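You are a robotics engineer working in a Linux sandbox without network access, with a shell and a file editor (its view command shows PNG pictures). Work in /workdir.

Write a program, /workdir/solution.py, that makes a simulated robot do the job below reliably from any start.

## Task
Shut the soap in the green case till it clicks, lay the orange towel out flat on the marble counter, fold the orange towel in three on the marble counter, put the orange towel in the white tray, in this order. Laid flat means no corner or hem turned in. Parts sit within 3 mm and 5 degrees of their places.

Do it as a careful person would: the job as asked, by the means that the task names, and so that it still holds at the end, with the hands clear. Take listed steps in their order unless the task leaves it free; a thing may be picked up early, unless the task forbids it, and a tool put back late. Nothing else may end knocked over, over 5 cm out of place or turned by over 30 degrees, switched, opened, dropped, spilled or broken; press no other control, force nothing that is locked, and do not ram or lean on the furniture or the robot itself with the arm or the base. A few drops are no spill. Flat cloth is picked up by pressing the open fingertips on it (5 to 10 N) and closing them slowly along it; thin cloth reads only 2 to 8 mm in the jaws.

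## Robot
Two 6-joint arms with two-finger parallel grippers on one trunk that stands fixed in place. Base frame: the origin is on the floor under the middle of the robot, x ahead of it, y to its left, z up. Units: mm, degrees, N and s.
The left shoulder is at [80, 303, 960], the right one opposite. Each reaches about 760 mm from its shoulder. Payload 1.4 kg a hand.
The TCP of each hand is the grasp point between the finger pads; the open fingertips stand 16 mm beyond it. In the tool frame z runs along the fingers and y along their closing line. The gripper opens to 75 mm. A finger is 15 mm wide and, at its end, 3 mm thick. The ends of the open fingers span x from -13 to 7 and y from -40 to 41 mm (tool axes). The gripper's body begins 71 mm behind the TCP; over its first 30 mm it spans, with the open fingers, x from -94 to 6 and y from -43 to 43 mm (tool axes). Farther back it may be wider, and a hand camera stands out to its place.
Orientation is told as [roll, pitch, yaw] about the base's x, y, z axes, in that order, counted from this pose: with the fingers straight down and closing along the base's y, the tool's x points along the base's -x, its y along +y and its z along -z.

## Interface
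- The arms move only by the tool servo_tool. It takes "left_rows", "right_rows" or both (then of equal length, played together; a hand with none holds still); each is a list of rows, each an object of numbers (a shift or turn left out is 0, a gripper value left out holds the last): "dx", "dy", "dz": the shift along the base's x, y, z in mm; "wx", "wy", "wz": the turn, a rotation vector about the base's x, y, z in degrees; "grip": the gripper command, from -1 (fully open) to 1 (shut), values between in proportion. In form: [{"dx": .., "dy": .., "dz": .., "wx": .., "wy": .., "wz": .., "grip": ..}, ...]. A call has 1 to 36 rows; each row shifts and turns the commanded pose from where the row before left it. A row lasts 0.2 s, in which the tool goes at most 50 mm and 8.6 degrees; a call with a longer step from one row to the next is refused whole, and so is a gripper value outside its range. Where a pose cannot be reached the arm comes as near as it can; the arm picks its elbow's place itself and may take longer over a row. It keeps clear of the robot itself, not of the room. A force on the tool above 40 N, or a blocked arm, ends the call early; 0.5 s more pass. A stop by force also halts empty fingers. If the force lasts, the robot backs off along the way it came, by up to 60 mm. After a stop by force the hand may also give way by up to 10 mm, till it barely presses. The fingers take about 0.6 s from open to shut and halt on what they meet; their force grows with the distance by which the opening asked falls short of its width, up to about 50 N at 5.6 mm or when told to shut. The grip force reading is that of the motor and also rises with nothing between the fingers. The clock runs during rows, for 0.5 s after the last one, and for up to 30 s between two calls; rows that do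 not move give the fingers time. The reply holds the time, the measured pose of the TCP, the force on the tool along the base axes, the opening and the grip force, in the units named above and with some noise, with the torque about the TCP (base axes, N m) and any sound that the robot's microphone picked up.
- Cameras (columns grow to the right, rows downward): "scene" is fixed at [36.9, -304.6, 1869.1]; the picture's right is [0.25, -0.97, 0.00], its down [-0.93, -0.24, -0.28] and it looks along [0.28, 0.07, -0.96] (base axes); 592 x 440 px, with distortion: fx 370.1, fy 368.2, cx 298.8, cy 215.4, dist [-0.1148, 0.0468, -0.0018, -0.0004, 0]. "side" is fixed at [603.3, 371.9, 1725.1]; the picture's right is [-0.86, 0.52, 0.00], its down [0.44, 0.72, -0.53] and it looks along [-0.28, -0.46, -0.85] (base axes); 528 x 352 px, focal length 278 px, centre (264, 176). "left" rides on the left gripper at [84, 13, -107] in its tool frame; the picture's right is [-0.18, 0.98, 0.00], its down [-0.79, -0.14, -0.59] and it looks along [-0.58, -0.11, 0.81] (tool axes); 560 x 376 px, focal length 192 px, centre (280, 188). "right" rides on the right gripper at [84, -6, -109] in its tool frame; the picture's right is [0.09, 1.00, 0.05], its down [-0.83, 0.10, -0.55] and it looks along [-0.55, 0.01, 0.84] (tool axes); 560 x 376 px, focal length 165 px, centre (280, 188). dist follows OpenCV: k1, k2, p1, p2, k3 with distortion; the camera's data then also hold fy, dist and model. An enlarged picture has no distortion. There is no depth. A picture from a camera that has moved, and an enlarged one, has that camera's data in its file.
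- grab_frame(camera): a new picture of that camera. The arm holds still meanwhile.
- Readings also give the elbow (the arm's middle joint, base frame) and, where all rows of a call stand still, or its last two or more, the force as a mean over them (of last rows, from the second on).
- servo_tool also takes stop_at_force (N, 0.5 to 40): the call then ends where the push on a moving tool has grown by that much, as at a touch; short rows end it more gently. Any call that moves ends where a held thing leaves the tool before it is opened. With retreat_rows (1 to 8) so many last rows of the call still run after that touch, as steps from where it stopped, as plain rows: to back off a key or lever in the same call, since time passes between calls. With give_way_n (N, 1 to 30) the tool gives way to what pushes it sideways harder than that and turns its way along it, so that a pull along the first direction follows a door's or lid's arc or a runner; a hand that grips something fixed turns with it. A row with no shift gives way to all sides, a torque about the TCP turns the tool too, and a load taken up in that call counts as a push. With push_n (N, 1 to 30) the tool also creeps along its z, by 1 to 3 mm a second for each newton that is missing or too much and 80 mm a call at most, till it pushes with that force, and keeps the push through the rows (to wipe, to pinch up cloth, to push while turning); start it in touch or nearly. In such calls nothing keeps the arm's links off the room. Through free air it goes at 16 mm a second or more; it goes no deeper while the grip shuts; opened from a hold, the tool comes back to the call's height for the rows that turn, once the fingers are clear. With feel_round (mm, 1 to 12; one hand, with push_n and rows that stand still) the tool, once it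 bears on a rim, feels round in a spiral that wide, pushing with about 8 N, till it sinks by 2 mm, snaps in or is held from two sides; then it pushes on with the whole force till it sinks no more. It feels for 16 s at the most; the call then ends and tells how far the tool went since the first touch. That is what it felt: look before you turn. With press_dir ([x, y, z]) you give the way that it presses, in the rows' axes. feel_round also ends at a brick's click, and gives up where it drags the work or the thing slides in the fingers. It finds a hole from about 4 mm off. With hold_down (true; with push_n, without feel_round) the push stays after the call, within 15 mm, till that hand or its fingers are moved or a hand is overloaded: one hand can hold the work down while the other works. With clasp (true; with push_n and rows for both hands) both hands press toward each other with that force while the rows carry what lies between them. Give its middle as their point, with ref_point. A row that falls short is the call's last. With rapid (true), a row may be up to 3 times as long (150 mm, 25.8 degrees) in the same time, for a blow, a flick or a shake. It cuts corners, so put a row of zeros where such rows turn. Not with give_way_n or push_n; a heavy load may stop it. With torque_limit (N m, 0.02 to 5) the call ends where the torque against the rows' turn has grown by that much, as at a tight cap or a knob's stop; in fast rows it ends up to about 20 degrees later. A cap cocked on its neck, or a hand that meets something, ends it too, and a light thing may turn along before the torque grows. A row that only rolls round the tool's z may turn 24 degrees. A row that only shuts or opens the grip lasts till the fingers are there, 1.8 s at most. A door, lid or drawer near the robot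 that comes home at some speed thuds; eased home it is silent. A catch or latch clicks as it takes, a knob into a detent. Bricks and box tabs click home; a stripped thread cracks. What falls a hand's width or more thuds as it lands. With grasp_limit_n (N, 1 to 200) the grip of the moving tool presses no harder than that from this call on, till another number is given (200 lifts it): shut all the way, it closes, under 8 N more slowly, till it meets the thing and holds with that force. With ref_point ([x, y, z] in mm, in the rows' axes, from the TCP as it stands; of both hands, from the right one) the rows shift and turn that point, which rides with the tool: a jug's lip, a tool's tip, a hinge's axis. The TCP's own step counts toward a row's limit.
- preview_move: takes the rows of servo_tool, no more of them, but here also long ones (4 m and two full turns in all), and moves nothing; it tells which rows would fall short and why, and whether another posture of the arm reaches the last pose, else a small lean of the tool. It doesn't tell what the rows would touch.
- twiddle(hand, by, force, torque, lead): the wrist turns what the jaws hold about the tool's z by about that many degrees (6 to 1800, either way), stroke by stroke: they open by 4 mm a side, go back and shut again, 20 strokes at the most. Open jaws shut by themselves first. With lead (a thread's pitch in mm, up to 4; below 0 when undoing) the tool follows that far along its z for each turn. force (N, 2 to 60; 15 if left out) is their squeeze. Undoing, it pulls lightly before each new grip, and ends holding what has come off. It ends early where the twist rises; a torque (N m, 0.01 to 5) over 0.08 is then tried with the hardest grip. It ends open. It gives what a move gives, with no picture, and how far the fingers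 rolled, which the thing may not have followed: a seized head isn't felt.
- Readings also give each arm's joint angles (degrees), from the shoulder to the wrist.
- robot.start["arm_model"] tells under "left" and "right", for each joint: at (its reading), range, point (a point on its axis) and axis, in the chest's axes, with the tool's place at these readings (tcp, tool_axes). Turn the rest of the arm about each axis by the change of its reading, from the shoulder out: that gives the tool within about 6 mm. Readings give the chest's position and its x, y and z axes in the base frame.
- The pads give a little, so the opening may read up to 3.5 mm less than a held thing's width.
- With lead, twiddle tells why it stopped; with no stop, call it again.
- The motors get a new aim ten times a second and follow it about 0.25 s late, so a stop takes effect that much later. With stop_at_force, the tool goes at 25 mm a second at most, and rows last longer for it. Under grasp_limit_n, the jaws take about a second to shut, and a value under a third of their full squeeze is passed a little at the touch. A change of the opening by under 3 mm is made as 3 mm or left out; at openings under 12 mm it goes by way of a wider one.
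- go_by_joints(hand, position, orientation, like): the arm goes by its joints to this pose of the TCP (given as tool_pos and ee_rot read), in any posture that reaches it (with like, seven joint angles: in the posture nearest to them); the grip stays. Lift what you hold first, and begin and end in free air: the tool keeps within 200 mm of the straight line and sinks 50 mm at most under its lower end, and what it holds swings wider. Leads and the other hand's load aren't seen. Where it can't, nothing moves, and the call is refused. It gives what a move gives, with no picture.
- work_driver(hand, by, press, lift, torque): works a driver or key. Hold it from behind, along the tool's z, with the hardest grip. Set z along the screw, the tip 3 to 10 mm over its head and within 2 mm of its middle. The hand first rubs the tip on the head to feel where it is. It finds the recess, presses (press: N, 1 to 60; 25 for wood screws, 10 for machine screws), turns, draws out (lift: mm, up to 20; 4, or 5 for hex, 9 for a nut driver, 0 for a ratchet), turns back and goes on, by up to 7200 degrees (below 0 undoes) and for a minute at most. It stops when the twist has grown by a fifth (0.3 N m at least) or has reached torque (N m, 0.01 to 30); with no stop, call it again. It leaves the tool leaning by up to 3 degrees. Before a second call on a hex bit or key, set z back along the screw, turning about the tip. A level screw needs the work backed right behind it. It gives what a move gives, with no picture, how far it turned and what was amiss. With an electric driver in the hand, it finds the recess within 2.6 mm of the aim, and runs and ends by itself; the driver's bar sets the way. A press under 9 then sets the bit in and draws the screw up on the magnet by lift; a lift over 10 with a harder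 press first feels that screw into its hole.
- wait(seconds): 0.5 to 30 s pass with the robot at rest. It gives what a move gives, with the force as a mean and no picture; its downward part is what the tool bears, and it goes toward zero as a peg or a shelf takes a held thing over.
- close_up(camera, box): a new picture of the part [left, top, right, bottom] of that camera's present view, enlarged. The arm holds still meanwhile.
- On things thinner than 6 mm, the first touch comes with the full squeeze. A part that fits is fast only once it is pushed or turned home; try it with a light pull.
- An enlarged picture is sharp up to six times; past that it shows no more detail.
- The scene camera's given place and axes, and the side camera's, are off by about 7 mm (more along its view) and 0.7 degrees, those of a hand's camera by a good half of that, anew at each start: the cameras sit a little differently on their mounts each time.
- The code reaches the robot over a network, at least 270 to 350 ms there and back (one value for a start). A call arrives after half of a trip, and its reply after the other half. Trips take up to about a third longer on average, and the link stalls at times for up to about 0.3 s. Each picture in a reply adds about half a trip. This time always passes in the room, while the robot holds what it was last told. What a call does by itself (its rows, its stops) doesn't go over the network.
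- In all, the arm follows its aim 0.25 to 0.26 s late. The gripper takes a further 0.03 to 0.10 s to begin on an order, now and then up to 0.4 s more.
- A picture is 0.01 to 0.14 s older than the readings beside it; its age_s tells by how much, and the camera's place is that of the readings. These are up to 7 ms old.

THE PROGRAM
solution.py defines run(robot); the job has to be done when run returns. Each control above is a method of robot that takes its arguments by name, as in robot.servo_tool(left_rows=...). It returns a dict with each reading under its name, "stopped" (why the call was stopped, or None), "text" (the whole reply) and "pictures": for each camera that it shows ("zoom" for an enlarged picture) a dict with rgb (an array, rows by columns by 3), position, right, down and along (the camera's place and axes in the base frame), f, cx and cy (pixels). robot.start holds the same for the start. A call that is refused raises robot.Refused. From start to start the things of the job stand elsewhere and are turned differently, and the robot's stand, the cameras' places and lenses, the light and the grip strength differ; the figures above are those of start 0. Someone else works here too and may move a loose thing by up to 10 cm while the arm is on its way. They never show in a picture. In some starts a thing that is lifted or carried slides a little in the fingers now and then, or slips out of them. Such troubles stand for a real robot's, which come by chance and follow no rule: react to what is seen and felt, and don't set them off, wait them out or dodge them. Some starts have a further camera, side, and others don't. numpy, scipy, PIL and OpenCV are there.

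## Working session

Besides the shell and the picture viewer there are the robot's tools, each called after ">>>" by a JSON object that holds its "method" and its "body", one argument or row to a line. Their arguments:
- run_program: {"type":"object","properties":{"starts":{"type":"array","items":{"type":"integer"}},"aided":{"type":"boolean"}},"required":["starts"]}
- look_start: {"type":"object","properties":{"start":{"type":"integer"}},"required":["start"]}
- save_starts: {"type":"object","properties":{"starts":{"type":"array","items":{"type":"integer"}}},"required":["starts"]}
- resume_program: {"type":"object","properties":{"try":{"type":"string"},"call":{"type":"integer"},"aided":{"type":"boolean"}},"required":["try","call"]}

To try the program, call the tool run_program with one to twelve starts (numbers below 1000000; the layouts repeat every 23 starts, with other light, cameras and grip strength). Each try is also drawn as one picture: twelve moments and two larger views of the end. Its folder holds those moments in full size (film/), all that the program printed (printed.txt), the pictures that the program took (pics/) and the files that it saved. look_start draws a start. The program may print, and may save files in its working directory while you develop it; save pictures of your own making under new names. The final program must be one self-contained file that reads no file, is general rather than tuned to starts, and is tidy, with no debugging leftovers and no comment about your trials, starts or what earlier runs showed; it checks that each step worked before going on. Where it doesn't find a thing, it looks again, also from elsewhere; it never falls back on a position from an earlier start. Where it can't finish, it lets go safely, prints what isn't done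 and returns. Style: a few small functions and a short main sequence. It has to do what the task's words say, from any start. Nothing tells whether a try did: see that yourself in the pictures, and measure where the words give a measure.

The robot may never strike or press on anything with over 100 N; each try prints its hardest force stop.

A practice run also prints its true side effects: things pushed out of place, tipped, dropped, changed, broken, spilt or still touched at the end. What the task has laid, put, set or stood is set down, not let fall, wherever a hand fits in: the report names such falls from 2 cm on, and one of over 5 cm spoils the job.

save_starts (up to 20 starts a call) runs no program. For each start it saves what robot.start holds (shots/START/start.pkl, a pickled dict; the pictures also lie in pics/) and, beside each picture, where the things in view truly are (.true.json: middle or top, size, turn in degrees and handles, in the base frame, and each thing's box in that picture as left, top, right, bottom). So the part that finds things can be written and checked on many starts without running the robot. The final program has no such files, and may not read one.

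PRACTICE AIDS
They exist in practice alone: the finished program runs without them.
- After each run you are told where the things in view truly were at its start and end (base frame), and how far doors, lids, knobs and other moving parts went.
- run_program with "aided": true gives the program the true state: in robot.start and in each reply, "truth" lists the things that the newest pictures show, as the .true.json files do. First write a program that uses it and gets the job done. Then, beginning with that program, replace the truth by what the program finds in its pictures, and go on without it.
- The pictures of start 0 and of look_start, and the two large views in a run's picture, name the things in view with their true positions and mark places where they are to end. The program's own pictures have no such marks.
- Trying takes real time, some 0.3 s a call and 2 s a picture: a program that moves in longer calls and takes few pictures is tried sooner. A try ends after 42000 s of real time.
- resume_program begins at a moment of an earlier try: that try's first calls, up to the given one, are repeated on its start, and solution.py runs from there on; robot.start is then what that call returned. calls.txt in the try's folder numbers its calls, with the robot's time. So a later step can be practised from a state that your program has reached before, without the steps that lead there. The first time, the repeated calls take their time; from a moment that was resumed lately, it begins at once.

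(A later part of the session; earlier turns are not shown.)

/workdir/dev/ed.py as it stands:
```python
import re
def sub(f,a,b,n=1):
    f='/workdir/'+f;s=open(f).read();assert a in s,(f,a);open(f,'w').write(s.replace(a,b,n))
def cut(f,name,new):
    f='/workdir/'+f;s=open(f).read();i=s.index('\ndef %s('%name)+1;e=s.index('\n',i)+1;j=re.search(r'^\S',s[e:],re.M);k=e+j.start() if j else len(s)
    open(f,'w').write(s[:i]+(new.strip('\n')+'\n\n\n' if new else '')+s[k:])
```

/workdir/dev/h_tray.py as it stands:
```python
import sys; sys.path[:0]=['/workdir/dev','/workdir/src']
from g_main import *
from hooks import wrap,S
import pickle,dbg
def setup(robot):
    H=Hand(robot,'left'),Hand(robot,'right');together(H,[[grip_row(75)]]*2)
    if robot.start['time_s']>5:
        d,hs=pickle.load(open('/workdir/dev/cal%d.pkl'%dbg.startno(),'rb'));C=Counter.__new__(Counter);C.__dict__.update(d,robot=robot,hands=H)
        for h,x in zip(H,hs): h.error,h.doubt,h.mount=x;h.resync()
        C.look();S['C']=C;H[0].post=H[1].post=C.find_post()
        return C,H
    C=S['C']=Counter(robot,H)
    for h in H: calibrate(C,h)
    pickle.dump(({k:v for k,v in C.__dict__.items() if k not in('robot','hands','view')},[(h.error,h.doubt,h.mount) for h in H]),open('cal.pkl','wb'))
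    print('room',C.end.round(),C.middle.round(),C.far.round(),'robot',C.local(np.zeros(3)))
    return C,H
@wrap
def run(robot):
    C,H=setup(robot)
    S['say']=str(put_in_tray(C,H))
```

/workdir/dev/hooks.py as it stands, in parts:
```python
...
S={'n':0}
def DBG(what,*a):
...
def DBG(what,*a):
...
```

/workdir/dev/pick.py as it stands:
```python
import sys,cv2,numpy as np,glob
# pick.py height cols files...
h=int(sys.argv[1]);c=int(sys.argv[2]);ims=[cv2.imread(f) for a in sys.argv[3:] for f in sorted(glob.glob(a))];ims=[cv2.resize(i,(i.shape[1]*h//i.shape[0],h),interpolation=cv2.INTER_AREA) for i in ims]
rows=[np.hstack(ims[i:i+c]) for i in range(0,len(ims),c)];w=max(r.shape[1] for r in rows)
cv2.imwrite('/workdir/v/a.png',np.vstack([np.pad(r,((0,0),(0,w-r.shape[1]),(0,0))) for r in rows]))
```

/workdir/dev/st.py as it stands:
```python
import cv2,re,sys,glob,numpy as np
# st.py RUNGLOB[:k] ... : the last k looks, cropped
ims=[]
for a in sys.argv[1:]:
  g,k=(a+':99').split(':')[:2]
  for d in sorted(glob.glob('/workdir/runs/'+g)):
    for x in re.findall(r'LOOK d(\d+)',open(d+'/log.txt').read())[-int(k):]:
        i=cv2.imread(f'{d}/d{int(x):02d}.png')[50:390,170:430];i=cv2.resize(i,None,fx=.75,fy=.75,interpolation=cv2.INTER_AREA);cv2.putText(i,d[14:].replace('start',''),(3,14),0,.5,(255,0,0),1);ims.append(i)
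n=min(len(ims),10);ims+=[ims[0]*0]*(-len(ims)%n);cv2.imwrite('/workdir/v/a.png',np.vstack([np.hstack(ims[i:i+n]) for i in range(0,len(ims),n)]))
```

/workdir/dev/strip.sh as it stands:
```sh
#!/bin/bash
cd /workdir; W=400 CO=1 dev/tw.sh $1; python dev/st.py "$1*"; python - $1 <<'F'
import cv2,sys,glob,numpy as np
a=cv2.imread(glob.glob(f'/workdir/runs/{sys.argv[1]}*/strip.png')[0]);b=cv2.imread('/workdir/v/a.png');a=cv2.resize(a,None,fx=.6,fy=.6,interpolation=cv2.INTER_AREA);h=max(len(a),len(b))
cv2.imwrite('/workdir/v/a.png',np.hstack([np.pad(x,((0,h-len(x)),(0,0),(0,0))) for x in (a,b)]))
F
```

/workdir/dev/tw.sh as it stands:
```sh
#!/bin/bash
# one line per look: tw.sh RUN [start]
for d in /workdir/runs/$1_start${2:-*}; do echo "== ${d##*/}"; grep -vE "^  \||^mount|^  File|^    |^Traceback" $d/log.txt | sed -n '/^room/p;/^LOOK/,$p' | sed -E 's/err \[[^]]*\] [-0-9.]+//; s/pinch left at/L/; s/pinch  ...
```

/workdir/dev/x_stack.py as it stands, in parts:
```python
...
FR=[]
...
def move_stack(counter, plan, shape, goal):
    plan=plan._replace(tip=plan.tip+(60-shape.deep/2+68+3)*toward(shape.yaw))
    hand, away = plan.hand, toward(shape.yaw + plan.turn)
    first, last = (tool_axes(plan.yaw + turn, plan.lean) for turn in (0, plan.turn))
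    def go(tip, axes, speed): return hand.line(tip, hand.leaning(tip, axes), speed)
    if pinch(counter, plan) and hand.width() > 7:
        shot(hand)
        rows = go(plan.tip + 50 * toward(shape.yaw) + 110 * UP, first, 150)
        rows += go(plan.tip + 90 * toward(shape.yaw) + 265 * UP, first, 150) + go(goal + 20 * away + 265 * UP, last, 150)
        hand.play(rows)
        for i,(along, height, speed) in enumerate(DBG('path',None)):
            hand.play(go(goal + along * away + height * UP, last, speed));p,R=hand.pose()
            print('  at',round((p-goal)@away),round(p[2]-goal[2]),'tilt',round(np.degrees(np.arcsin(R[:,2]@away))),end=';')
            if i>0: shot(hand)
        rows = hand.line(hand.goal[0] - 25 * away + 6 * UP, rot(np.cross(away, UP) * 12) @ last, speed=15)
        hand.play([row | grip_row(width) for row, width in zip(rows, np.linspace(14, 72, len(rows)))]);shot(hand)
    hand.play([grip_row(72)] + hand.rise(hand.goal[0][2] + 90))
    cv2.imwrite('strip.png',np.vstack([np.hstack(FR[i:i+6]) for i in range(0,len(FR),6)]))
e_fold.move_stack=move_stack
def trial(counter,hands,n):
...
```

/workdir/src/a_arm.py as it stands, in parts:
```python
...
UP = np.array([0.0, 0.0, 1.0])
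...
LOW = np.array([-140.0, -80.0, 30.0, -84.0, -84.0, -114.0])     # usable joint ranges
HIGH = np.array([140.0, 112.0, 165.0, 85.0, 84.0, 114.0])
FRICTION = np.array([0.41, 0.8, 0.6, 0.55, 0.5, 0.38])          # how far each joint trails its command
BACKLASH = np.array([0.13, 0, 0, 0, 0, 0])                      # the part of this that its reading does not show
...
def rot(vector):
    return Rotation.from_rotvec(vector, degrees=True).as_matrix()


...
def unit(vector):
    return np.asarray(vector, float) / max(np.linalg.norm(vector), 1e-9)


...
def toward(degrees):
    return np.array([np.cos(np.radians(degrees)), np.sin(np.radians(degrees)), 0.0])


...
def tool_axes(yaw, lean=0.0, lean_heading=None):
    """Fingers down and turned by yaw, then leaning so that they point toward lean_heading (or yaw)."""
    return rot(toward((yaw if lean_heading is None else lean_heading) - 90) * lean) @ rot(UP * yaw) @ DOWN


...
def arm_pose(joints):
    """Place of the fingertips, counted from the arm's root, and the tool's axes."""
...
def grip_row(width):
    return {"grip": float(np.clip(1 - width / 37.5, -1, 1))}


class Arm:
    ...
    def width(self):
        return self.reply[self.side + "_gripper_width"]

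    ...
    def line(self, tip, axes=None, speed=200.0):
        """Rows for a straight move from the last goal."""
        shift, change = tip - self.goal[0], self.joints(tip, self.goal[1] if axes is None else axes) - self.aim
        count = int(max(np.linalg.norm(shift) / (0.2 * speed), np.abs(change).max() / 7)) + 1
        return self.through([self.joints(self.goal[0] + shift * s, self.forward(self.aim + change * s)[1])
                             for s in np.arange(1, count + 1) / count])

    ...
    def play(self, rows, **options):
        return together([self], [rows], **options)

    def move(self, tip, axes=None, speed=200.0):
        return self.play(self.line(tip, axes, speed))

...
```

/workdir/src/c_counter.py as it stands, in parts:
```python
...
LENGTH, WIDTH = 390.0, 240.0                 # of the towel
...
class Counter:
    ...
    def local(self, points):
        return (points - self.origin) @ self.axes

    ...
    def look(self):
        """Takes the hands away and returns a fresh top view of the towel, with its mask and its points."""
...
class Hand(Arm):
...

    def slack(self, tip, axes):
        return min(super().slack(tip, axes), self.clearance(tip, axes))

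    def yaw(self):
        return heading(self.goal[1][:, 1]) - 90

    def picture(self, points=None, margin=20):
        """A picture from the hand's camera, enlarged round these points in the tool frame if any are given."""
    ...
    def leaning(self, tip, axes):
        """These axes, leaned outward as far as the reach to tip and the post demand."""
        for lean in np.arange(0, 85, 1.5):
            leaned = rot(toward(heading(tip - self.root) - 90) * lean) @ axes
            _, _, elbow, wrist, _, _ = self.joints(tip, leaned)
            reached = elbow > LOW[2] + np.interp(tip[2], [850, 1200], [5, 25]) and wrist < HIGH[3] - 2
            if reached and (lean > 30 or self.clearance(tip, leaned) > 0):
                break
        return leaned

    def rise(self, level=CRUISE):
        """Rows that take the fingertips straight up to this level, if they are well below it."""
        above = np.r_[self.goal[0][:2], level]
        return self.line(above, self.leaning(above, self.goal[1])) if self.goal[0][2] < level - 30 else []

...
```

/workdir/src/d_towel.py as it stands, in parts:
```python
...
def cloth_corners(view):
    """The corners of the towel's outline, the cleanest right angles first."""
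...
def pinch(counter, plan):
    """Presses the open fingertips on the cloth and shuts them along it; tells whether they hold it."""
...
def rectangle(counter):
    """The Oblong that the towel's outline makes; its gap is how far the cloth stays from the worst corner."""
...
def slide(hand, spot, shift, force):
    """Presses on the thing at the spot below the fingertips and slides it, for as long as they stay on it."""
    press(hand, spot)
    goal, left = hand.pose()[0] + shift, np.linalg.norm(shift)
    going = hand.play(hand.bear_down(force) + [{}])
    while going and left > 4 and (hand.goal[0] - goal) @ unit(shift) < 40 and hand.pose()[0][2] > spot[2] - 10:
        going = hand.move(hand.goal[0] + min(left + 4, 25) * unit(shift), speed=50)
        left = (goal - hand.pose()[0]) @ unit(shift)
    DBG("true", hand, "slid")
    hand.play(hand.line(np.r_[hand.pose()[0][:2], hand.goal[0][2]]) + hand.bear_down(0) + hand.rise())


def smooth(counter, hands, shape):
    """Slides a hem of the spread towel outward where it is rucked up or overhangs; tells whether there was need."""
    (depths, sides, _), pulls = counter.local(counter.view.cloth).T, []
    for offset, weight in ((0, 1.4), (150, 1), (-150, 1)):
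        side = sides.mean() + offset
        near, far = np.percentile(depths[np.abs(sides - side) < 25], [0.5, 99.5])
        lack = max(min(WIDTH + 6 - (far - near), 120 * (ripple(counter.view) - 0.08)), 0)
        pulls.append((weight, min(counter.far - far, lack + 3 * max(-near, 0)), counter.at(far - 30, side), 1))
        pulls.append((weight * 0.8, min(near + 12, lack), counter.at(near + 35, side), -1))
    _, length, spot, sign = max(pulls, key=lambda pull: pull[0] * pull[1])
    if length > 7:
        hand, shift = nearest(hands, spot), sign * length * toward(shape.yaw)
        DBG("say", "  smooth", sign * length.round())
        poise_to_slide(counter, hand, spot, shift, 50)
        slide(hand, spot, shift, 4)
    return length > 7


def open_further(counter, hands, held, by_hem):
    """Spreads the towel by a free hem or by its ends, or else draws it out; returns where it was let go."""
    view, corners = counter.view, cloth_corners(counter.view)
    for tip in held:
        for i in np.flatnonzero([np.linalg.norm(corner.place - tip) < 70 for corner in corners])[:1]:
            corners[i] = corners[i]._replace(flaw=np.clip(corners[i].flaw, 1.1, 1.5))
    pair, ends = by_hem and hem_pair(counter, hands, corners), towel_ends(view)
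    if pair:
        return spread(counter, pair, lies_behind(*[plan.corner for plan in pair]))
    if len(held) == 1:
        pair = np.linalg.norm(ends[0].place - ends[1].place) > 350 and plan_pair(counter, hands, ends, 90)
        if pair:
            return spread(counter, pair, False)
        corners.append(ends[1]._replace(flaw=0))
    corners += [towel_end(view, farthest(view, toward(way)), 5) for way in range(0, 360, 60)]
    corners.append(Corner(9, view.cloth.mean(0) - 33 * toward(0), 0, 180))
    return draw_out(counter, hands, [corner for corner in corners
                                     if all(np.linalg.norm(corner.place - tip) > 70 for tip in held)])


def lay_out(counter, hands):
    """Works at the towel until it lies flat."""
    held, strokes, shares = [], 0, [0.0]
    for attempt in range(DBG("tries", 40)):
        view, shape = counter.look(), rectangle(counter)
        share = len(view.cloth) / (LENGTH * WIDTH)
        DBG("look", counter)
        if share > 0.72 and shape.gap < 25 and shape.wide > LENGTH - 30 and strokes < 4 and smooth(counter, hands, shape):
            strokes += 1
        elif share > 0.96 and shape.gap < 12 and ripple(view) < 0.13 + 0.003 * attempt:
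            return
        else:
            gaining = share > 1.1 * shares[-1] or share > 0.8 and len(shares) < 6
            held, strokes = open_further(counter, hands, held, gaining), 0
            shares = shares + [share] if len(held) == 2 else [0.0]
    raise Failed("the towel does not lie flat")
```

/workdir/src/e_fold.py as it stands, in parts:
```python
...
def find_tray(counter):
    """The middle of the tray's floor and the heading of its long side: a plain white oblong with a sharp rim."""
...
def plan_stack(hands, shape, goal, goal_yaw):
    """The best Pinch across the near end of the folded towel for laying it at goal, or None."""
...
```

```bash
cd /workdir/dev && python - <<'F'
from ed import *
sub('src/a_arm.py','''    def slack(self, tip, axes):
        """Degrees left to the nearest joint limit; negative out of reach."""
        joints = self.joints(tip, axes)
        return min((joints - LOW).min(), (HIGH - joints).min())
''','''    def room(self, tip, axes):
        """How much more than the robot demands the hand's body and camera keep from the trunk and the arm's root."""
        tip, axes = arm_pose(self.joints(tip, axes))
        points = self.root + tip + HAND_BULK @ axes.T
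        gaps = np.linalg.norm(points - np.clip(points, *TRUNK_EDGE), axis=1) - [120, 60]
        return min(*gaps, np.linalg.norm(points[1] - self.root) - 88)

    def slack(self, tip, axes):
        """Degrees left to the nearest joint limit, or room left to the trunk; negative out of reach."""
        joints = self.joints(tip, axes)
        return min((joints - LOW).min(), (HIGH - joints).min(), self.room(tip, axes))
''')
sub('src/a_arm.py','''FRICTION = np''','''HAND_BULK = np.array([[-35.0, 0, -67], [97, 0, -153]])          # its body and its camera, from the fingertips
TRUNK_EDGE = np.array([[121.0, -396, 833], [121, 396, 833]])    # the front of the plate that bears the arms
FRICTION = np''')
sub('src/c_counter.py','''        """These axes, leaned outward as far as the reach to tip and the post demand."""''','''        """These axes, leaned outward as far as the reach to tip and the post demand, and back from the trunk."""''')
sub('src/c_counter.py','''                break
        return leaned
''','''                break
        return next((back for lean in range(0, 31, 2) for back in [rot([0, lean, 0]) @ leaned]
                     if self.room(tip, back) > 0), leaned)
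''')
sub('src/d_towel.py','''        going = hand.move(hand.goal[0] + min(left + 4, 25) * unit(shift), speed=50)
''','''        jammed = np.linalg.norm(hand.reply[hand.side + "_contact_force"]) > 15 + force
        DBG("say", "  |", hand.reply[hand.side + "_contact_force"], round(left))
        going = hand.move(hand.goal[0] + (2.5 * UP if jammed else min(left + 4, 10) * unit(shift)), speed=55)
''')
sub('src/d_towel.py','''min(counter.far - far, lack + 3 * max(-near, 0))''','''min(counter.far - far, lack + (near < -3) * (WIDTH - far))''')
sub('src/d_towel.py','''def open_further(counter, hands, held, by_hem):
    """Spreads the towel by a free hem or by its ends, or else draws it out; returns where it was let go."""
    view, corners = counter.view, cloth_corners(counter.view)
    for tip in held:
        for i in np.flatnonzero([np.linalg.norm(corner.place - tip) < 70 for corner in corners])[:1]:
            corners[i] = corners[i]._replace(flaw=np.clip(corners[i].flaw, 1.1, 1.5))
''','''def open_further(counter, hands, held, by_hem, stuck):
    """Spreads the towel by a free hem or by its ends, or else draws it out; returns where it was let go.

    The corners by which it was last held count as second best, or not at all if that left it stuck."""
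    view, corners = counter.view, cloth_corners(counter.view)
    for tip in held:
        for i in np.flatnonzero([np.linalg.norm(corner.place - tip) < 70 for corner in corners])[:1]:
            corners[i] = corners[i]._replace(flaw=np.clip(corners[i].flaw, 1.3 if stuck else 1.1, 1.5))
''')
sub('src/d_towel.py','''            gaining = share > 1.1 * shares[-1] or share > 0.8 and len(shares) < 6
            held, strokes = open_further(counter, hands, held, gaining), 0
            shares = shares + [share] if len(held) == 2 else [0.0]
''','''            by_hem = spreads < 6 and (share > 1.1 * before or share > 0.8)
            held, strokes = open_further(counter, hands, held, by_hem, share < 1.03 * before), 0
            spreads, before = 0 if len(held) == 1 else spreads + 1, share * (len(held) == 2)
''')
sub('src/d_towel.py','''    held, strokes, shares = [], 0, [0.0]''','''    held, strokes, spreads, before = [], 0, 0, 0.0''')
F
cd ..; for p in 115:1602 117:615 120:832 121:1850; do s=${p%:*}; t=${p#*:}; echo $s; awk -v t=$t '$2>t-3 && $2<t+3' runs/059_start$s/calls.txt | tr '\n' ';'; echo; done; python dev/st.py '059_start115:99' >/dev/null; python dev/st.py '059_start11[67]:3' '059_start12[0134]:2'; W=200 dev/tw.sh 059 115 | tail -14; W=200 dev/tw.sh 059 117 | tail -4;  W=200 dev/tw.sh 059 120 | tail -3
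```

```text
115
801 1602.2 s servo_tool;802 1602.5 s grab_frame;803 1603.1 s close_up;804 1603.6 s close_up;805 1604.2 s close_up;806 1604.7 s close_up;
117
347 615.0 s servo_tool;348 615.4 s grab_frame;349 616.0 s close_up;350 616.6 s close_up;351 617.1 s close_up;352 617.8 s close_up;
120
441 832.1 s servo_tool;442 832.4 s grab_frame;443 833.0 s close_up;444 833.4 s close_up;445 833.9 s close_up;446 834.4 s close_up;447 834.9 s grab_frame;
121
970 1850.7 s servo_tool;971 1851.0 s grab_frame;972 1851.5 s close_up;973 1851.9 s close_up;974 1852.4 s close_up;975 1852.8 s close_up;
d62 1721s 0.30 198x139 g12 r0.49 0.27 
d63 1721s 0.30 198x139 g12 r0.49 0.27 ns R [86 178] y2 l40 c3 15 w 10.9 
d64 1780s 0.57 143x383 g26 r0.25 0.56 pair [380 1] L [97 -150] y-61 l30 c3 11 w 5.5 R [41 -485] y-142 l0 c2 80 w 8.6 
d65 1850s 0.60 156x368 g27 r0.28 0.58 R [149 -185] y65 l0 c0 12 w 7.8 
d66 1901s 0.66 221x304 g45 r0.49 0.64 L [109 -145] y-60 l30 c0 39 w 7.8 R [200 -448] y-69 l0 c2 41 w 4.3 
d67 1975s 0.58 160x385 g40 r0.34 0.56 R [66 -439] y17 l0 c1 37 w 4.7 (right hand): the held thing left the tool 
d68 2020s 0.39 138x290 g33 r0.42 0.38 L [100 -213] y-55 l40 c1 33 w 5.9 R [164 -494] y-86 l0 c3 8 w 7 
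d69 2097s 0.56 191x309 g63 r0.25 0.54 pair [375 21] R [57 -475] y11 l0 c0 36 w 6.2 
d70 2141s 0.40 104x357 g18 r0.55 0.39 L [104 -140] y-60 l30 c0 26 w 4.7 R [137 -505] y-99 l0 c2 19 w 8.6 
d71 2209s 0.51 140x366 g36 r0.46 0.5 pair [367 26] R [100 -488] y12 l0 c1 36 w 4.3 
d72 2252s 0.51 148x332 g46 r0.31 0.49 L [97 -156] y-71 l30 c1 26 w 5.9 R [197 -486] y-64 l0 c3 17 w 7.8 
d73 2322s 0.64 171x369 g52 r0.23 0.61 pair [341 1] pair [372 46] R [92 -471] y13 l0 c0 37 w 4.7 
d74 2365s 0.40 114x338 g8 r0.30 0.4 L [85 -147] y-72 l25 c0 24 (left hand): the held thing left the tool w 4.3 R [163 -499] y-106 l0 c2 48 w 1.6 

d33 615s 0.37 249x137 g10 r0.18 0.36 tray [178.7 348.1 25 ] 3.25 0.037 L [64 -166] y-89 l20 c2 77 w 8.1 tray [168.7 348.1 25 ] 3.25 0.023 
d34 661s 0.34 241x129 g18 r0.22 0.33 ns L [116 353] y86 l0 c2 70 w 13.6 tray [168.7 348.1 25 ] 3.25 0.023 
d35 695s 0.34 241x130 g15 r0.30 0.33 

d37 832s 0.38 259x136 g8 r0.14 0.36 tray [181 308.3 25 ] -4 0.037 L [73 -176] y-90 l20 c0 72 w 12.2 tray [180.9 305.8 25 ] -4 0.022 
d38 878s 0.34 230x136 g8 r0.11 0.32 
```

View /workdir/v/a.png

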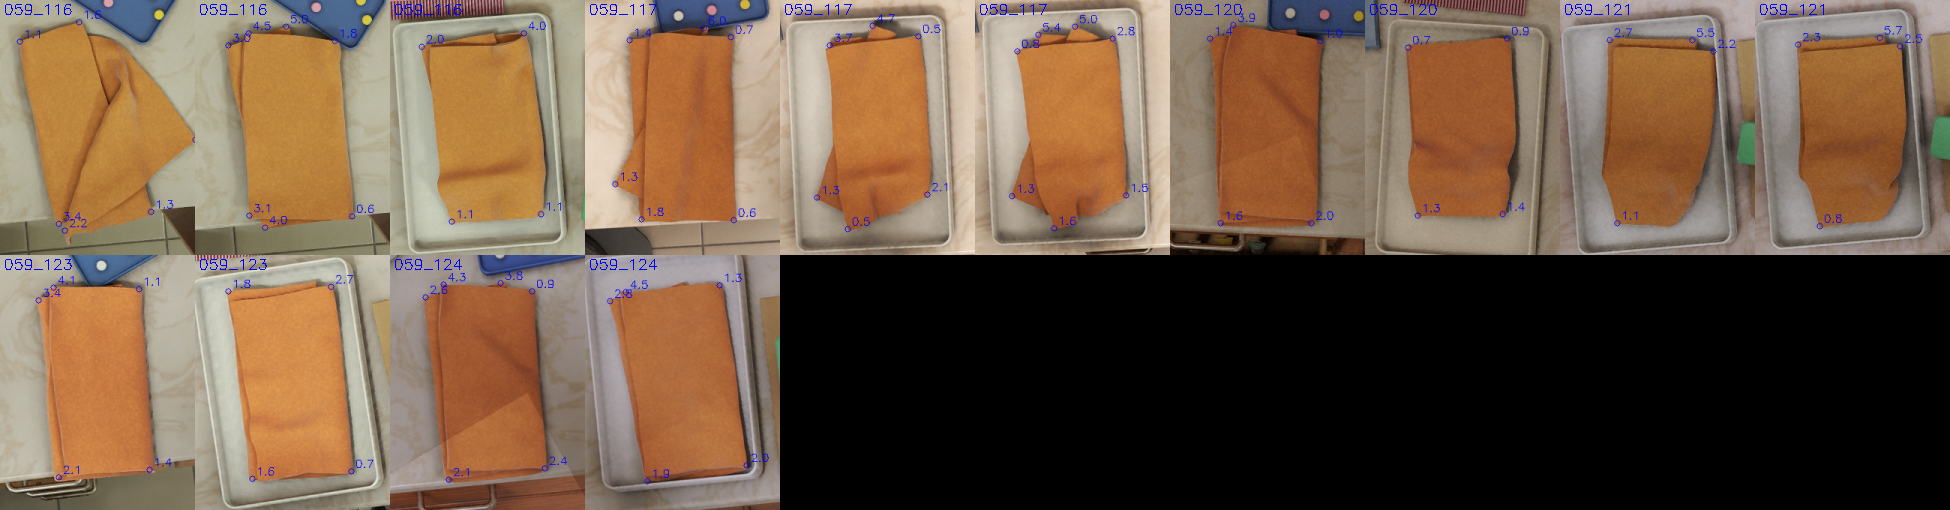

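```bash
cd /workdir && python - <<'F'
s=open('dev/x_stack.py').read()
s=s.replace("plan.tip+(60-shape.deep/2+68+3)*toward(shape.yaw))","plan.tip+(S.get('inset',63)-63)*toward(shape.yaw),opening=S.get('opening',70))").replace("FR=[]","from hooks import S\nFR=[]")
s=s.replace("cv2.imwrite('strip.png',np.vstack([np.hstack(FR[i:i+6]) for i in range(0,len(FR),6)]))","n=len(DBG('path',None))+1;cv2.imwrite('strip.png',np.vstack([np.hstack(FR[i:i+n]) for i in range(0,len(FR),n)]))")
open('dev/x_stack.py','w').write(s)
s=open('dev/h_tray.py').read();s=s[:s.index('@wrap')]
open('dev/h_base.py','w').write(s)
F
cat > solution.py <<'F'
import sys; sys.path[:0]=['/workdir/dev','/workdir/src']
from h_base import *
from x_stack import trial
@wrap
def run(robot):
    C,H=setup(robot)
    S['path']=((110,195,80),(82,145,120),(12,80,120),(-20,58,80),(-52,35,80),(-52,-8,50))
    trial(C,H,1)
F
```

```text
(no output)
```

>>> {"method": "resume_program", "body": {
  "try": "059_start120",
  "call": 441,
  "aided": true
}}

```text
start 120: the program ran to its end; ended at 892 s after 44 calls; force stops 0; side effects: none; picture: runs/062_start120/film.png
truly, at the start (base frame, mm): green soap case middle [463.0, 137.0, 789.0], turned 6.0 degrees; small soap cake middle [373.0, 161.0, 791.0], turned -124.0 degrees; soap case lid middle [558.0, 140.0, 790.0], turned -164.0 degrees; orange towel middle [446.0, -393.0, 792.0], its own corners [[384.0, -315.0, 777.0], [524.0, -375.0, 777.0], [597.0, -343.0, 782.0], [364.0, -482.0, 779.0]], 33% lying open; marble counter top [483.0, 144.0, 774.0], turned -92.0 degrees; white tray top [509.0, 324.0, 778.0], turned -4.0 degrees; white tray middle [509.0, 324.0, 786.0], turned -4.0 degrees; tablet counting tray middle [615.0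, -232.0, 779.0], turned -92.0 degrees; medicine cup middle [608.0, -392.0, 794.0], turned -2.0 degrees; soap board middle [478.0, 122.0, 777.0], turned -5.0 degrees; medicine cup middle [678.0, -395.0, 794.0], turned -2.0 degrees
truly, at the end (base frame, mm): green soap case middle [465.0, 127.0, 789.0], turned 5.0 degrees; soap case lid middle [465.0, 127.0, 802.0], turned -175.0 degrees; orange towel middle [517.0, 315.0, 787.0], its own corners [[409.0, 258.0, 788.0], [405.0, 376.0, 806.0], [649.0, 368.0, 799.0], [646.0, 280.0, 787.0]], 36% lying open; marble counter top [483.0, 144.0, 774.0], turned -92.0 degrees; white tray top [509.0, 324.0, 778.0], turned -4.0 degrees; grey face flannel middle [442.0, -640.0, 779.0], its own corners [[544.0, -683.0, 777.0], [543.0, -682.0, 783.0], [345.0, -684.0, 783.0], [345.0, -688.0, 777.0]], 55% lying open
truly, parts that move: top hearing drawer slides from 0 (shut) to 380 (open) mm: 0 at the start, 0 to 0 on the way, 0 at the end; crusher lever turns from 0 (shut) to 80 (open) degrees: 80 at the start, 80 to 80 on the way, 80 at the end; sunday lid turns from 0 (shut) to 115 (open) degrees: -0 at the start, -0 to -0 on the way, -0 at the end; monday lid turns from 0 (shut) to 115 (open) degrees: -0 at the start, -0 to -0 on the way, -0 at the end; tuesday lid turns from 0 (shut) to 115 (open) degrees: -0 at the start, -0 to -0 on the way, -0 at the end; wednesday lid turns from 0 (shut) to 115 (open) degrees: -0 at the start, -0 to -0 on the way, -0 at the end; thursday lid turns from 0 (shut) to 115 (open) degrees: -0 at the start, -0 to -0 on the way, -0 at the end; friday lid turns from 0 (shut) to 115 (open) degrees: -0 at the start, -0 to -0 on the way, -0 at the end
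[0.38, 0.38]
```

```bash
cd /workdir && sed -i 's/fx=.6,fy=.6/fx=.75,fy=.75/' dev/strip.sh && dev/strip.sh 062
```

```text
== 062_start120

d1 836s 0.38 259x136 g8 r0.14 0.36 [[12 -215 19] [5 -99 40] [247 -105 36] [246 -187 27]] L [73 -176] y-90 l20 c0 72 w 10.9 at 98 180 tilt 23; at 78 139 tilt 16; at 12 76 tilt 1; at -19 53 tilt 1; at -49 31 tilt 1; at -47 8 tilt 2; 
d2 888s 0.38 266x134 g8 r0.13 0.36 [[65 256 23] [56 374 41] [300 376 34] [301 288 22]] 
```

View /workdir/v/a.png

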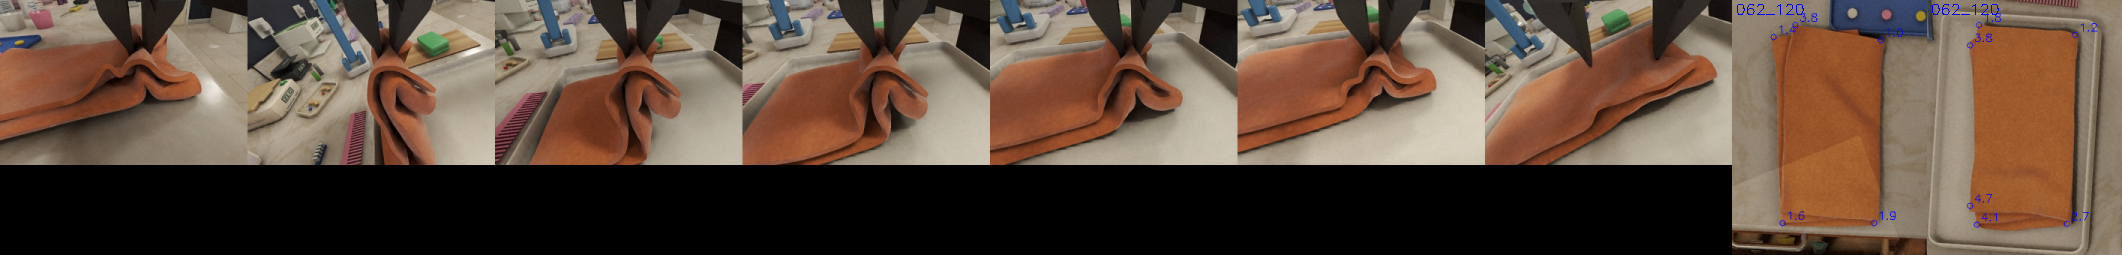

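```bash
cd /workdir && cat > dev/x_stack2.py <<'F'
from e_fold import *
from hooks import S
FR=[]
def shot(h):
    c=h.picture(np.array([[0,-110,-40],[0,110,-40],[0,0,130],[70,0,40.]]),5);FR.append(cv2.resize(c['rgb'][::-1,::-1,::-1],(330,220),interpolation=cv2.INTER_AREA))
    n=6;F=FR+[FR[0]*0]*(-len(FR)%n);cv2.imwrite('strip.png',np.vstack([np.hstack(F[i:i+n]) for i in range(0,len(F),n)]))
def move_stack(counter, plan, shape, goal):
    plan=plan._replace(tip=plan.tip+(S.get('inset',63)-63)*toward(shape.yaw),opening=S.get('opening',70))
    hand, away = plan.hand, toward(shape.yaw + plan.turn)
    first, last = (tool_axes(plan.yaw + turn, plan.lean) for turn in (0, plan.turn))
    def go(tip, axes, speed): return hand.line(tip, hand.leaning(tip, axes), speed)
    if pinch(counter, plan) and hand.width() > 7:
        rows = go(plan.tip + 50 * toward(shape.yaw) + 110 * UP, first, 150)
        rows += go(plan.tip + 90 * toward(shape.yaw) + 265 * UP, first, 150) + go(goal + 20 * away + 265 * UP, last, 150)
        for along, height, speed, tilt in S['path']:
            rows+=go(goal + along * away + height * UP, rot(np.cross(away, UP) * tilt) @ last, speed)
            if S.get('film') and height<100: hand.play(rows);rows=[];shot(hand)
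        if rows: hand.play(rows)
        rows = hand.line(hand.goal[0] - 25 * away + 6 * UP, rot(np.cross(away, UP) * 12) @ last, speed=15)
        hand.play([row | grip_row(width) for row, width in zip(rows, np.linspace(14, 72, len(rows)))])
    hand.play([grip_row(72)] + hand.rise(hand.goal[0][2] + 90))
def trial(counter,hands,n):
    home=rectangle(counter).middle;home=counter.at(115,counter.local(home)[1]);tray=find_tray(counter)
    for i in range(n):
        shape=rectangle(counter);goal,yaw=(home,counter.yaw) if i%2 else tray
        DBG("look", counter)
        plan = plan_stack(hands, shape, goal, yaw)
        if not plan or shape.deep<215: break
        move_stack(counter, plan, shape, goal)
        counter.look()
    DBG("look", counter)
F
cat > dev/mk.sh <<'G'
#!/bin/bash
cat > /workdir/solution.py <<F
import sys; sys.path[:0]=['/workdir/dev','/workdir/src']
from h_base import *
from x_stack2 import trial
@wrap
def run(robot):
    C,H=setup(robot)
    $1
F
G
chmod +x dev/mk.sh; dev/mk.sh "S['path']=((110,195,80,0),(82,145,120,0),(12,80,120,0),(-52,35,80,0),(-52,-8,50,0));trial(C,H,5)"
```

```text
(no output)
```

>>> {"method": "resume_program", "body": {
  "try": "059_start120",
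  "call": 441,
  "aided": true
}}

```text
start 120: the program ran to its end; ended at 1060 s after 104 calls; force stops 0; side effects: none; picture: runs/063_start120/film.png
truly, at the start (base frame, mm): green soap case middle [463.0, 137.0, 789.0], turned 6.0 degrees; small soap cake middle [373.0, 161.0, 791.0], turned -124.0 degrees; soap case lid middle [558.0, 140.0, 790.0], turned -164.0 degrees; orange towel middle [446.0, -393.0, 792.0], its own corners [[384.0, -315.0, 777.0], [524.0, -375.0, 777.0], [597.0, -343.0, 782.0], [364.0, -482.0, 779.0]], 33% lying open; marble counter top [483.0, 144.0, 774.0], turned -92.0 degrees; white tray top [509.0, 324.0, 778.0], turned -4.0 degrees; white tray middle [509.0, 324.0, 786.0], turned -4.0 degrees; tablet counting tray middle [615.0, -232.0, 779.0], turned -92.0 degrees; medicine cup middle [608.0, -392.0, 794.0], turned -2.0 degrees; soap board middle [478.0, 122.0, 777.0], turned -5.0 degrees; medicine cup middle [678.0, -395.0, 794.0], turned -2.0 degrees
truly, at the end (base frame, mm): green soap case middle [465.0, 127.0, 789.0], turned 5.0 degrees; soap case lid middle [465.0, 127.0, 802.0], turned -175.0 degrees; orange towel middle [491.0, 322.0, 788.0], its own corners [[390.0, 261.0, 787.0], [373.0, 368.0, 801.0], [604.0, 397.0, 812.0], [614.0, 287.0, 793.0]], 35% lying open; marble counter top [483.0, 144.0, 774.0], turned -92.0 degrees; white tray top [509.0, 324.0, 778.0], turned -4.0 degrees; grey face flannel middle [442.0, -640.0, 779.0], its own corners [[544.0, -683.0, 777.0], [543.0, -682.0, 783.0], [345.0, -684.0, 783.0], [345.0, -688.0, 777.0]], 55% lying open
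truly, parts that move: top hearing drawer slides from 0 (shut) to 380 (open) mm: 0 at the start, 0 to 0 on the way, 0 at the end; sunday lid turns from 0 (shut) to 115 (open) degrees: -0 at the start, -0 to -0 on the way, -0 at the end; monday lid turns from 0 (shut) to 115 (open) degrees: -0 at the start, -0 to -0 on the way, -0 at the end; tuesday lid turns from 0 (shut) to 115 (open) degrees: -0 at the start, -0 to -0 on the way, -0 at the end; wednesday lid turns from 0 (shut) to 115 (open) degrees: -0 at the start, -0 to -0 on the way, -0 at the end; thursday lid turns from 0 (shut) to 115 (open) degrees: -0 at the start, -0 to -0 on the way, -0 at the end; crusher lever turns from 0 (shut) to 80 (open) degrees: 80 at the start, 80 to 80 on the way, 80 at the end; ultraviolet sanitiser start button slides from 0 (shut) to 3 (open) mm: -0 at the start, -0 to -0 on the way, -0 at the end
[0.38, 0.38, 0.35, 0.38, 0.34, 0.38]
```

```bash
cd /workdir; dev/mk.sh "S['path']=((110,195,80,0),(82,145,120,0),(12,85,120,-20),(-45,55,80,-35),(-45,15,50,-35),(-52,-8,50,0));trial(C,H,5)"
```

```text
(no output)
```

>>> {"method": "resume_program", "body": {
  "try": "059_start120",
  "call": 441,
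  "aided": true
}}

```text
start 120: the program ran to its end; ended at 1062 s after 104 calls; force stops 0; side effects: none; picture: runs/064_start120/film.png
truly, at the start (base frame, mm): green soap case middle [463.0, 137.0, 789.0], turned 6.0 degrees; small soap cake middle [373.0, 161.0, 791.0], turned -124.0 degrees; soap case lid middle [558.0, 140.0, 790.0], turned -164.0 degrees; orange towel middle [446.0, -393.0, 792.0], its own corners [[384.0, -315.0, 777.0], [524.0, -375.0, 777.0], [597.0, -343.0, 782.0], [364.0, -482.0, 779.0]], 33% lying open; marble counter top [483.0, 144.0, 774.0], turned -92.0 degrees; white tray top [509.0, 324.0, 778.0], turned -4.0 degrees; white tray middle [509.0, 324.0, 786.0], turned -4.0 degrees; tablet counting tray middle [615.0, -232.0, 779.0], turned -92.0 degrees; medicine cup middle [608.0, -392.0, 794.0], turned -2.0 degrees; soap board middle [478.0, 122.0, 777.0], turned -5.0 degrees; medicine cup middle [678.0, -395.0, 794.0], turned -2.0 degrees
truly, at the end (base frame, mm): green soap case middle [465.0, 127.0, 789.0], turned 5.0 degrees; soap case lid middle [465.0, 127.0, 802.0], turned -175.0 degrees; orange towel middle [496.0, 326.0, 789.0], its own corners [[377.0, 274.0, 786.0], [373.0, 372.0, 794.0], [604.0, 395.0, 813.0], [620.0, 299.0, 792.0]], 34% lying open; marble counter top [483.0, 144.0, 774.0], turned -92.0 degrees; white tray top [509.0, 324.0, 778.0], turned -4.0 degrees; grey face flannel middle [442.0, -640.0, 779.0], its own corners [[544.0, -683.0, 777.0], [543.0, -682.0, 783.0], [345.0, -684.0, 783.0], [345.0, -688.0, 777.0]], 55% lying open
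truly, parts that move: top hearing drawer slides from 0 (shut) to 380 (open) mm: 0 at the start, 0 to 0 on the way, 0 at the end; sunday lid turns from 0 (shut) to 115 (open) degrees: -0 at the start, -0 to -0 on the way, -0 at the end; monday lid turns from 0 (shut) to 115 (open) degrees: -0 at the start, -0 to -0 on the way, -0 at the end; tuesday lid turns from 0 (shut) to 115 (open) degrees: -0 at the start, -0 to -0 on the way, -0 at the end; wednesday lid turns from 0 (shut) to 115 (open) degrees: -0 at the start, -0 to -0 on the way, -0 at the end; thursday lid turns from 0 (shut) to 115 (open) degrees: -0 at the start, -0 to -0 on the way, -0 at the end; crusher lever turns from 0 (shut) to 80 (open) degrees: 80 at the start, 80 to 80 on the way, 80 at the end; ultraviolet sanitiser start button slides from 0 (shut) to 3 (open) mm: -0 at the start, -0 to -0 on the way, -0 at the end
[0.38, 0.39, 0.36, 0.36, 0.34, 0.36]
```

```bash
cd /workdir; ls runs | tail -3; for r in 063 064; do dev/tw.sh $r; done; python dev/st.py '063*' '064*'
```

```text
062_start120
063_start120
064_start120
== 063_start120

d1 836s 0.38 259x136 g8 r0.15 0.36 L [73 -176] y-90 l20 c0 72 w 10.9 
d2 880s 0.38 265x134 g7 r0.13 0.37 ns L [125 307] y-89 l20 c0 77 w 10.5 
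d3 923s 0.35 240x137 g6 r0.13 0.35 L [44 -178] y-95 l20 c0 87 w 12.2 
d4 966s 0.38 257x139 g6 r0.17 0.36 ns L [108 308] y-90 l20 c0 80 w 10.9 
d5 1009s 0.34 230x137 g6 r0.14 0.33 L [45 -175] y-99 l20 c0 85 w 11.9 
d6 1056s 0.38 257x140 g7 r0.15 0.35 

== 064_start120

d1 836s 0.38 259x136 g8 r0.15 0.36 L [73 -176] y-90 l20 c0 72 w 10.9 
d2 882s 0.39 264x137 g6 r0.13 0.36 ns L [123 305] y-88 l20 c0 76 w 10.9 
d3 926s 0.36 249x136 g6 r0.12 0.35 L [43 -183] y-95 l20 c0 84 w 10.2 
d4 970s 0.36 246x137 g5 r0.10 0.34 ns L [127 311] y-91 l20 c0 92 w 11.6 
d5 1014s 0.34 239x134 g7 r0.15 0.33 L [47 -180] y-99 l20 c0 92 w 13.3 
d6 1059s 0.36 248x137 g5 r0.11 0.34 
```

View /workdir/v/a.png

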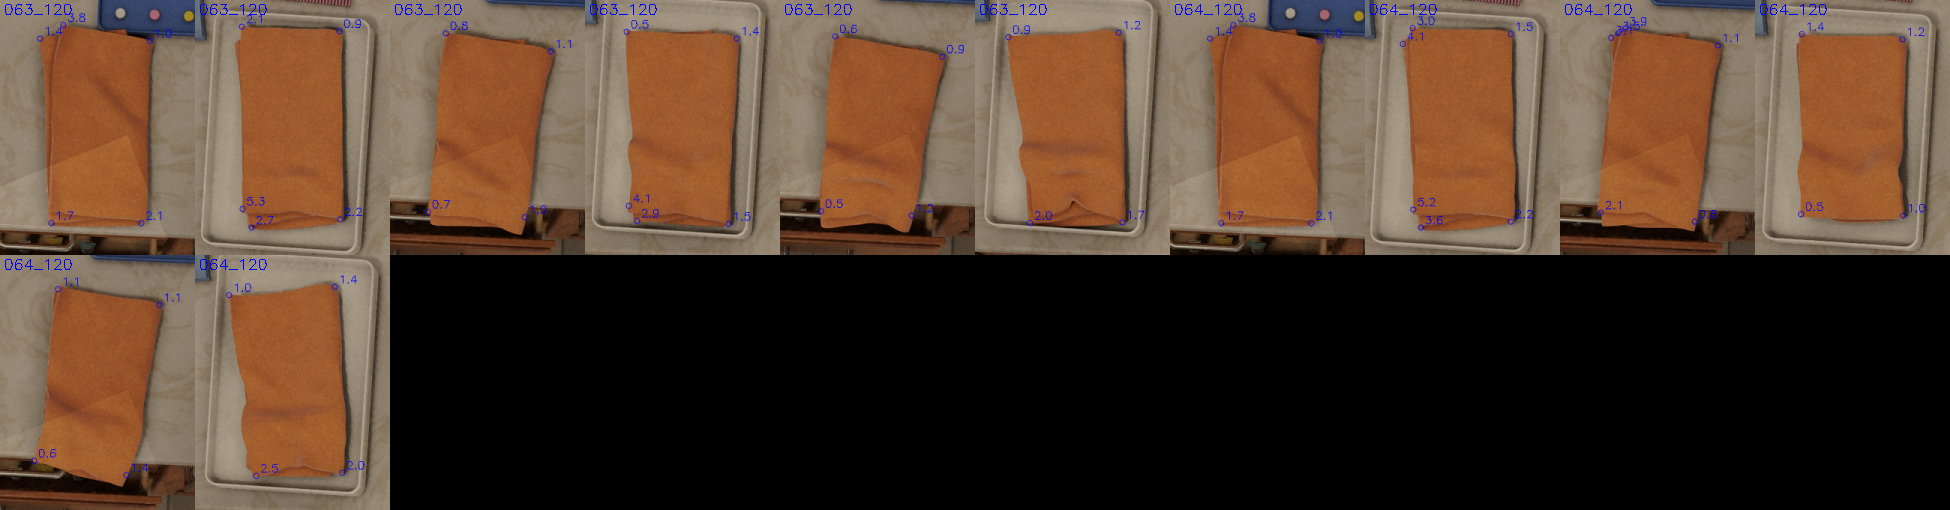

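```bash
cd /workdir && sed -i 's/counter.at(115,/counter.at(130,/' dev/x_stack2.py; dev/mk.sh "S['film']=1;S['path']=((110,195,80,0),(82,145,120,0),(12,80,120,0),(-20,58,80,0),(-52,35,80,0),(-52,-8,50,0));trial(C,H,1)"
```

```text
(no output)
```

>>> {"method": "resume_program", "body": {
  "try": "059_start121",
  "call": 970,
  "aided": true
}}

```text
start 121: the program ran to its end; ended at 1905 s after 39 calls; force stops 0; side effects: none; picture: runs/065_start121/film.png
truly, at the start (base frame, mm): green soap case middle [360.0, 200.0, 772.0], turned 171.0 degrees; small soap cake middle [288.0, 190.0, 774.0], turned -1.0 degrees; soap case lid middle [481.0, 269.0, 774.0], turned -53.0 degrees; orange towel middle [370.0, -327.0, 776.0], its own corners [[341.0, -234.0, 761.0], [449.0, -335.0, 760.0], [526.0, -365.0, 763.0], [236.0, -387.0, 763.0]], 35% lying open; marble counter top [376.0, 266.0, 758.0], turned -87.0 degrees; white tray top [380.0, 441.0, 762.0], turned 5.0 degrees; white tray middle [380.0, 441.0, 770.0], turned 5.0 degrees; tablet middle [511.0, -150.0, 764.0], turned -12.0 degrees; tablet middle [520.0, -106.0, 764.0], turned -12.0 degrees; tablet counting tray middle [540.0, -111.0, 763.0], turned -102.0 degrees; tablet middle [550.0, -159.0, 764.0], turned -12.0 degrees; tablet middle [559.0, -115.0, 764.0], turned -12.0 degrees; soap board middle [393.0, 263.0, 761.0], turned 6.0 degrees; tablet middle [568.0, -71.0, 764.0], turned -12.0 degrees; medicine cup middle [511.0, -307.0, 778.0], turned 6.0 degrees; blue face flannel middle [531.0, 663.0, 763.0], its own corners [[505.0, 573.0, 761.0], [506.0, 575.0, 766.0], [484.0, 741.0, 766.0], [481.0, 740.0, 761.0]], 56% lying open
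truly, at the end (base frame, mm): green soap case middle [364.0, 272.0, 773.0], turned 172.0 degrees; soap case lid middle [364.0, 272.0, 786.0], turned -8.0 degrees; orange towel middle [368.0, 432.0, 771.0], its own corners [[498.0, 382.0, 773.0], [482.0, 483.0, 791.0], [249.0, 491.0, 787.0], [252.0, 382.0, 771.0]], 37% lying open; marble counter top [376.0, 266.0, 758.0], turned -87.0 degrees; white tray top [380.0, 441.0, 762.0], turned 5.0 degrees; grey face flannel middle [402.0, -518.0, 763.0], its own corners [[507.0, -552.0, 761.0], [506.0, -551.0, 766.0], [310.0, -570.0, 766.0], [309.0, -573.0, 761.0]], 55% lying open; white tray middle [380.0, 441.0, 770.0], turned 5.0 degrees
truly, parts that move: top hearing drawer slides from 0 (shut) to 380 (open) mm: 67.2 at the start, 67.2 to 67.2 on the way, 67.2 at the end; saturday lid turns from 0 (shut) to 115 (open) degrees: -0 at the start, -0 to -0 on the way, -0 at the end; crusher lever turns from 0 (shut) to 80 (open) degrees: 80 at the start, 80 to 80 on the way, 80 at the end; top tablet drawer slides from 0 (shut) to 380 (open) mm: 0 at the start, 0 to 0 on the way, 0 at the end; main top cupboard door turns from 0 (shut) to 100 (open) degrees: 10.4 at the start, 10.4 to 10.4 on the way, 10.4 at the end; friday lid turns from 0 (shut) to 115 (open) degrees: -0 at the start, -0 to -0 on the way, -0 at the end; sunday lid turns from 0 (shut) to 115 (open) degrees: -0 at the start, -0 to -0 on the way, -0 at the end; monday lid turns from 0 (shut) to 115 (open) degrees: -0 at the start, -0 to -0 on the way, -0 at the end
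[0.37, 0.38]
```

```bash
cd /workdir; dev/strip.sh 065; cp v/a.png v/b.png; dev/mk.sh "S['film']=1;S['path']=((110,195,80,0),(82,145,120,0),(12,85,120,-20),(-45,55,80,-35),(-45,15,50,-35),(-52,-8,50,0));trial(C,H,1)"
```

```text
== 065_start121

d1 1854s 0.37 251x138 g7 r0.13 0.37 [[289 -39 8] [271 42 20] [26 27 19] [51 -81 1]] L [82 -29] y-81 l0 c3 60 w 10.3 
d2 1902s 0.38 253x140 g7 r0.23 0.37 [[297 384 8] [286 485 26] [54 504 22] [52 395 6]] 
```

>>> {"method": "resume_program", "body": {
  "try": "059_start121",
  "call": 970,
  "aided": true
}}

```text
start 121: the program ran to its end; ended at 1907 s after 39 calls; force stops 0; side effects: none; picture: runs/066_start121/film.png
truly, at the start (base frame, mm): green soap case middle [360.0, 200.0, 772.0], turned 171.0 degrees; small soap cake middle [288.0, 190.0, 774.0], turned -1.0 degrees; soap case lid middle [481.0, 269.0, 774.0], turned -53.0 degrees; orange towel middle [370.0, -327.0, 776.0], its own corners [[341.0, -234.0, 761.0], [449.0, -335.0, 760.0], [526.0, -365.0, 763.0], [236.0, -387.0, 763.0]], 35% lying open; marble counter top [376.0, 266.0, 758.0], turned -87.0 degrees; white tray top [380.0, 441.0, 762.0], turned 5.0 degrees; white tray middle [380.0, 441.0, 770.0], turned 5.0 degrees; tablet middle [511.0, -150.0, 764.0], turned -12.0 degrees; tablet middle [520.0, -106.0, 764.0], turned -12.0 degrees; tablet counting tray middle [540.0, -111.0, 763.0], turned -102.0 degrees; tablet middle [550.0, -159.0, 764.0], turned -12.0 degrees; tablet middle [559.0, -115.0, 764.0], turned -12.0 degrees; soap board middle [393.0, 263.0, 761.0], turned 6.0 degrees; tablet middle [568.0, -71.0, 764.0], turned -12.0 degrees; medicine cup middle [511.0, -307.0, 778.0], turned 6.0 degrees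; blue face flannel middle [531.0, 663.0, 763.0], its own corners [[505.0, 573.0, 761.0], [506.0, 575.0, 766.0], [484.0, 741.0, 766.0], [481.0, 740.0, 761.0]], 56% lying open
truly, at the end (base frame, mm): green soap case middle [364.0, 272.0, 773.0], turned 172.0 degrees; soap case lid middle [364.0, 272.0, 786.0], turned -8.0 degrees; orange towel middle [358.0, 424.0, 774.0], its own corners [[480.0, 371.0, 774.0], [462.0, 476.0, 789.0], [259.0, 496.0, 765.0], [249.0, 382.0, 777.0]], 33% lying open; marble counter top [376.0, 266.0, 758.0], turned -87.0 degrees; white tray top [380.0, 441.0, 762.0], turned 5.0 degrees; white tray middle [380.0, 441.0, 770.0], turned 5.0 degrees; grey face flannel middle [402.0, -518.0, 763.0], its own corners [[507.0, -552.0, 761.0], [506.0, -551.0, 766.0], [310.0, -570.0, 766.0], [309.0, -573.0, 761.0]], 55% lying open
truly, parts that move: top hearing drawer slides from 0 (shut) to 380 (open) mm: 67.2 at the start, 67.2 to 67.2 on the way, 67.2 at the end; saturday lid turns from 0 (shut) to 115 (open) degrees: -0 at the start, -0 to -0 on the way, -0 at the end; crusher lever turns from 0 (shut) to 80 (open) degrees: 80 at the start, 80 to 80 on the way, 80 at the end; electric toothbrush power button slides from 0 (shut) to 3 (open) mm: -0 at the start, -0 to -0 on the way, -0 at the end; ultraviolet sanitiser start button slides from 0 (shut) to 3 (open) mm: -0 at the start, -0 to -0 on the way, -0 at the end; top tablet drawer slides from 0 (shut) to 380 (open) mm: 0 at the start, 0 to 0 on the way, 0 at the end
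[0.37, 0.35]
```

```bash
cd /workdir; dev/strip.sh 066; cp v/a.png v/c.png; python dev/pick.py 255 1 v/b.png v/c.png
```

```text
== 066_start121

d1 1855s 0.37 251x138 g7 r0.13 0.37 [[289 -39 8] [271 42 20] [26 27 19] [51 -81 1]] L [82 -29] y-81 l0 c3 60 w 11 
d2 1903s 0.35 234x136 g13 r0.21 0.33 [[279 373 9] [266 479 24] [64 509 0] [49 396 12]] 
```

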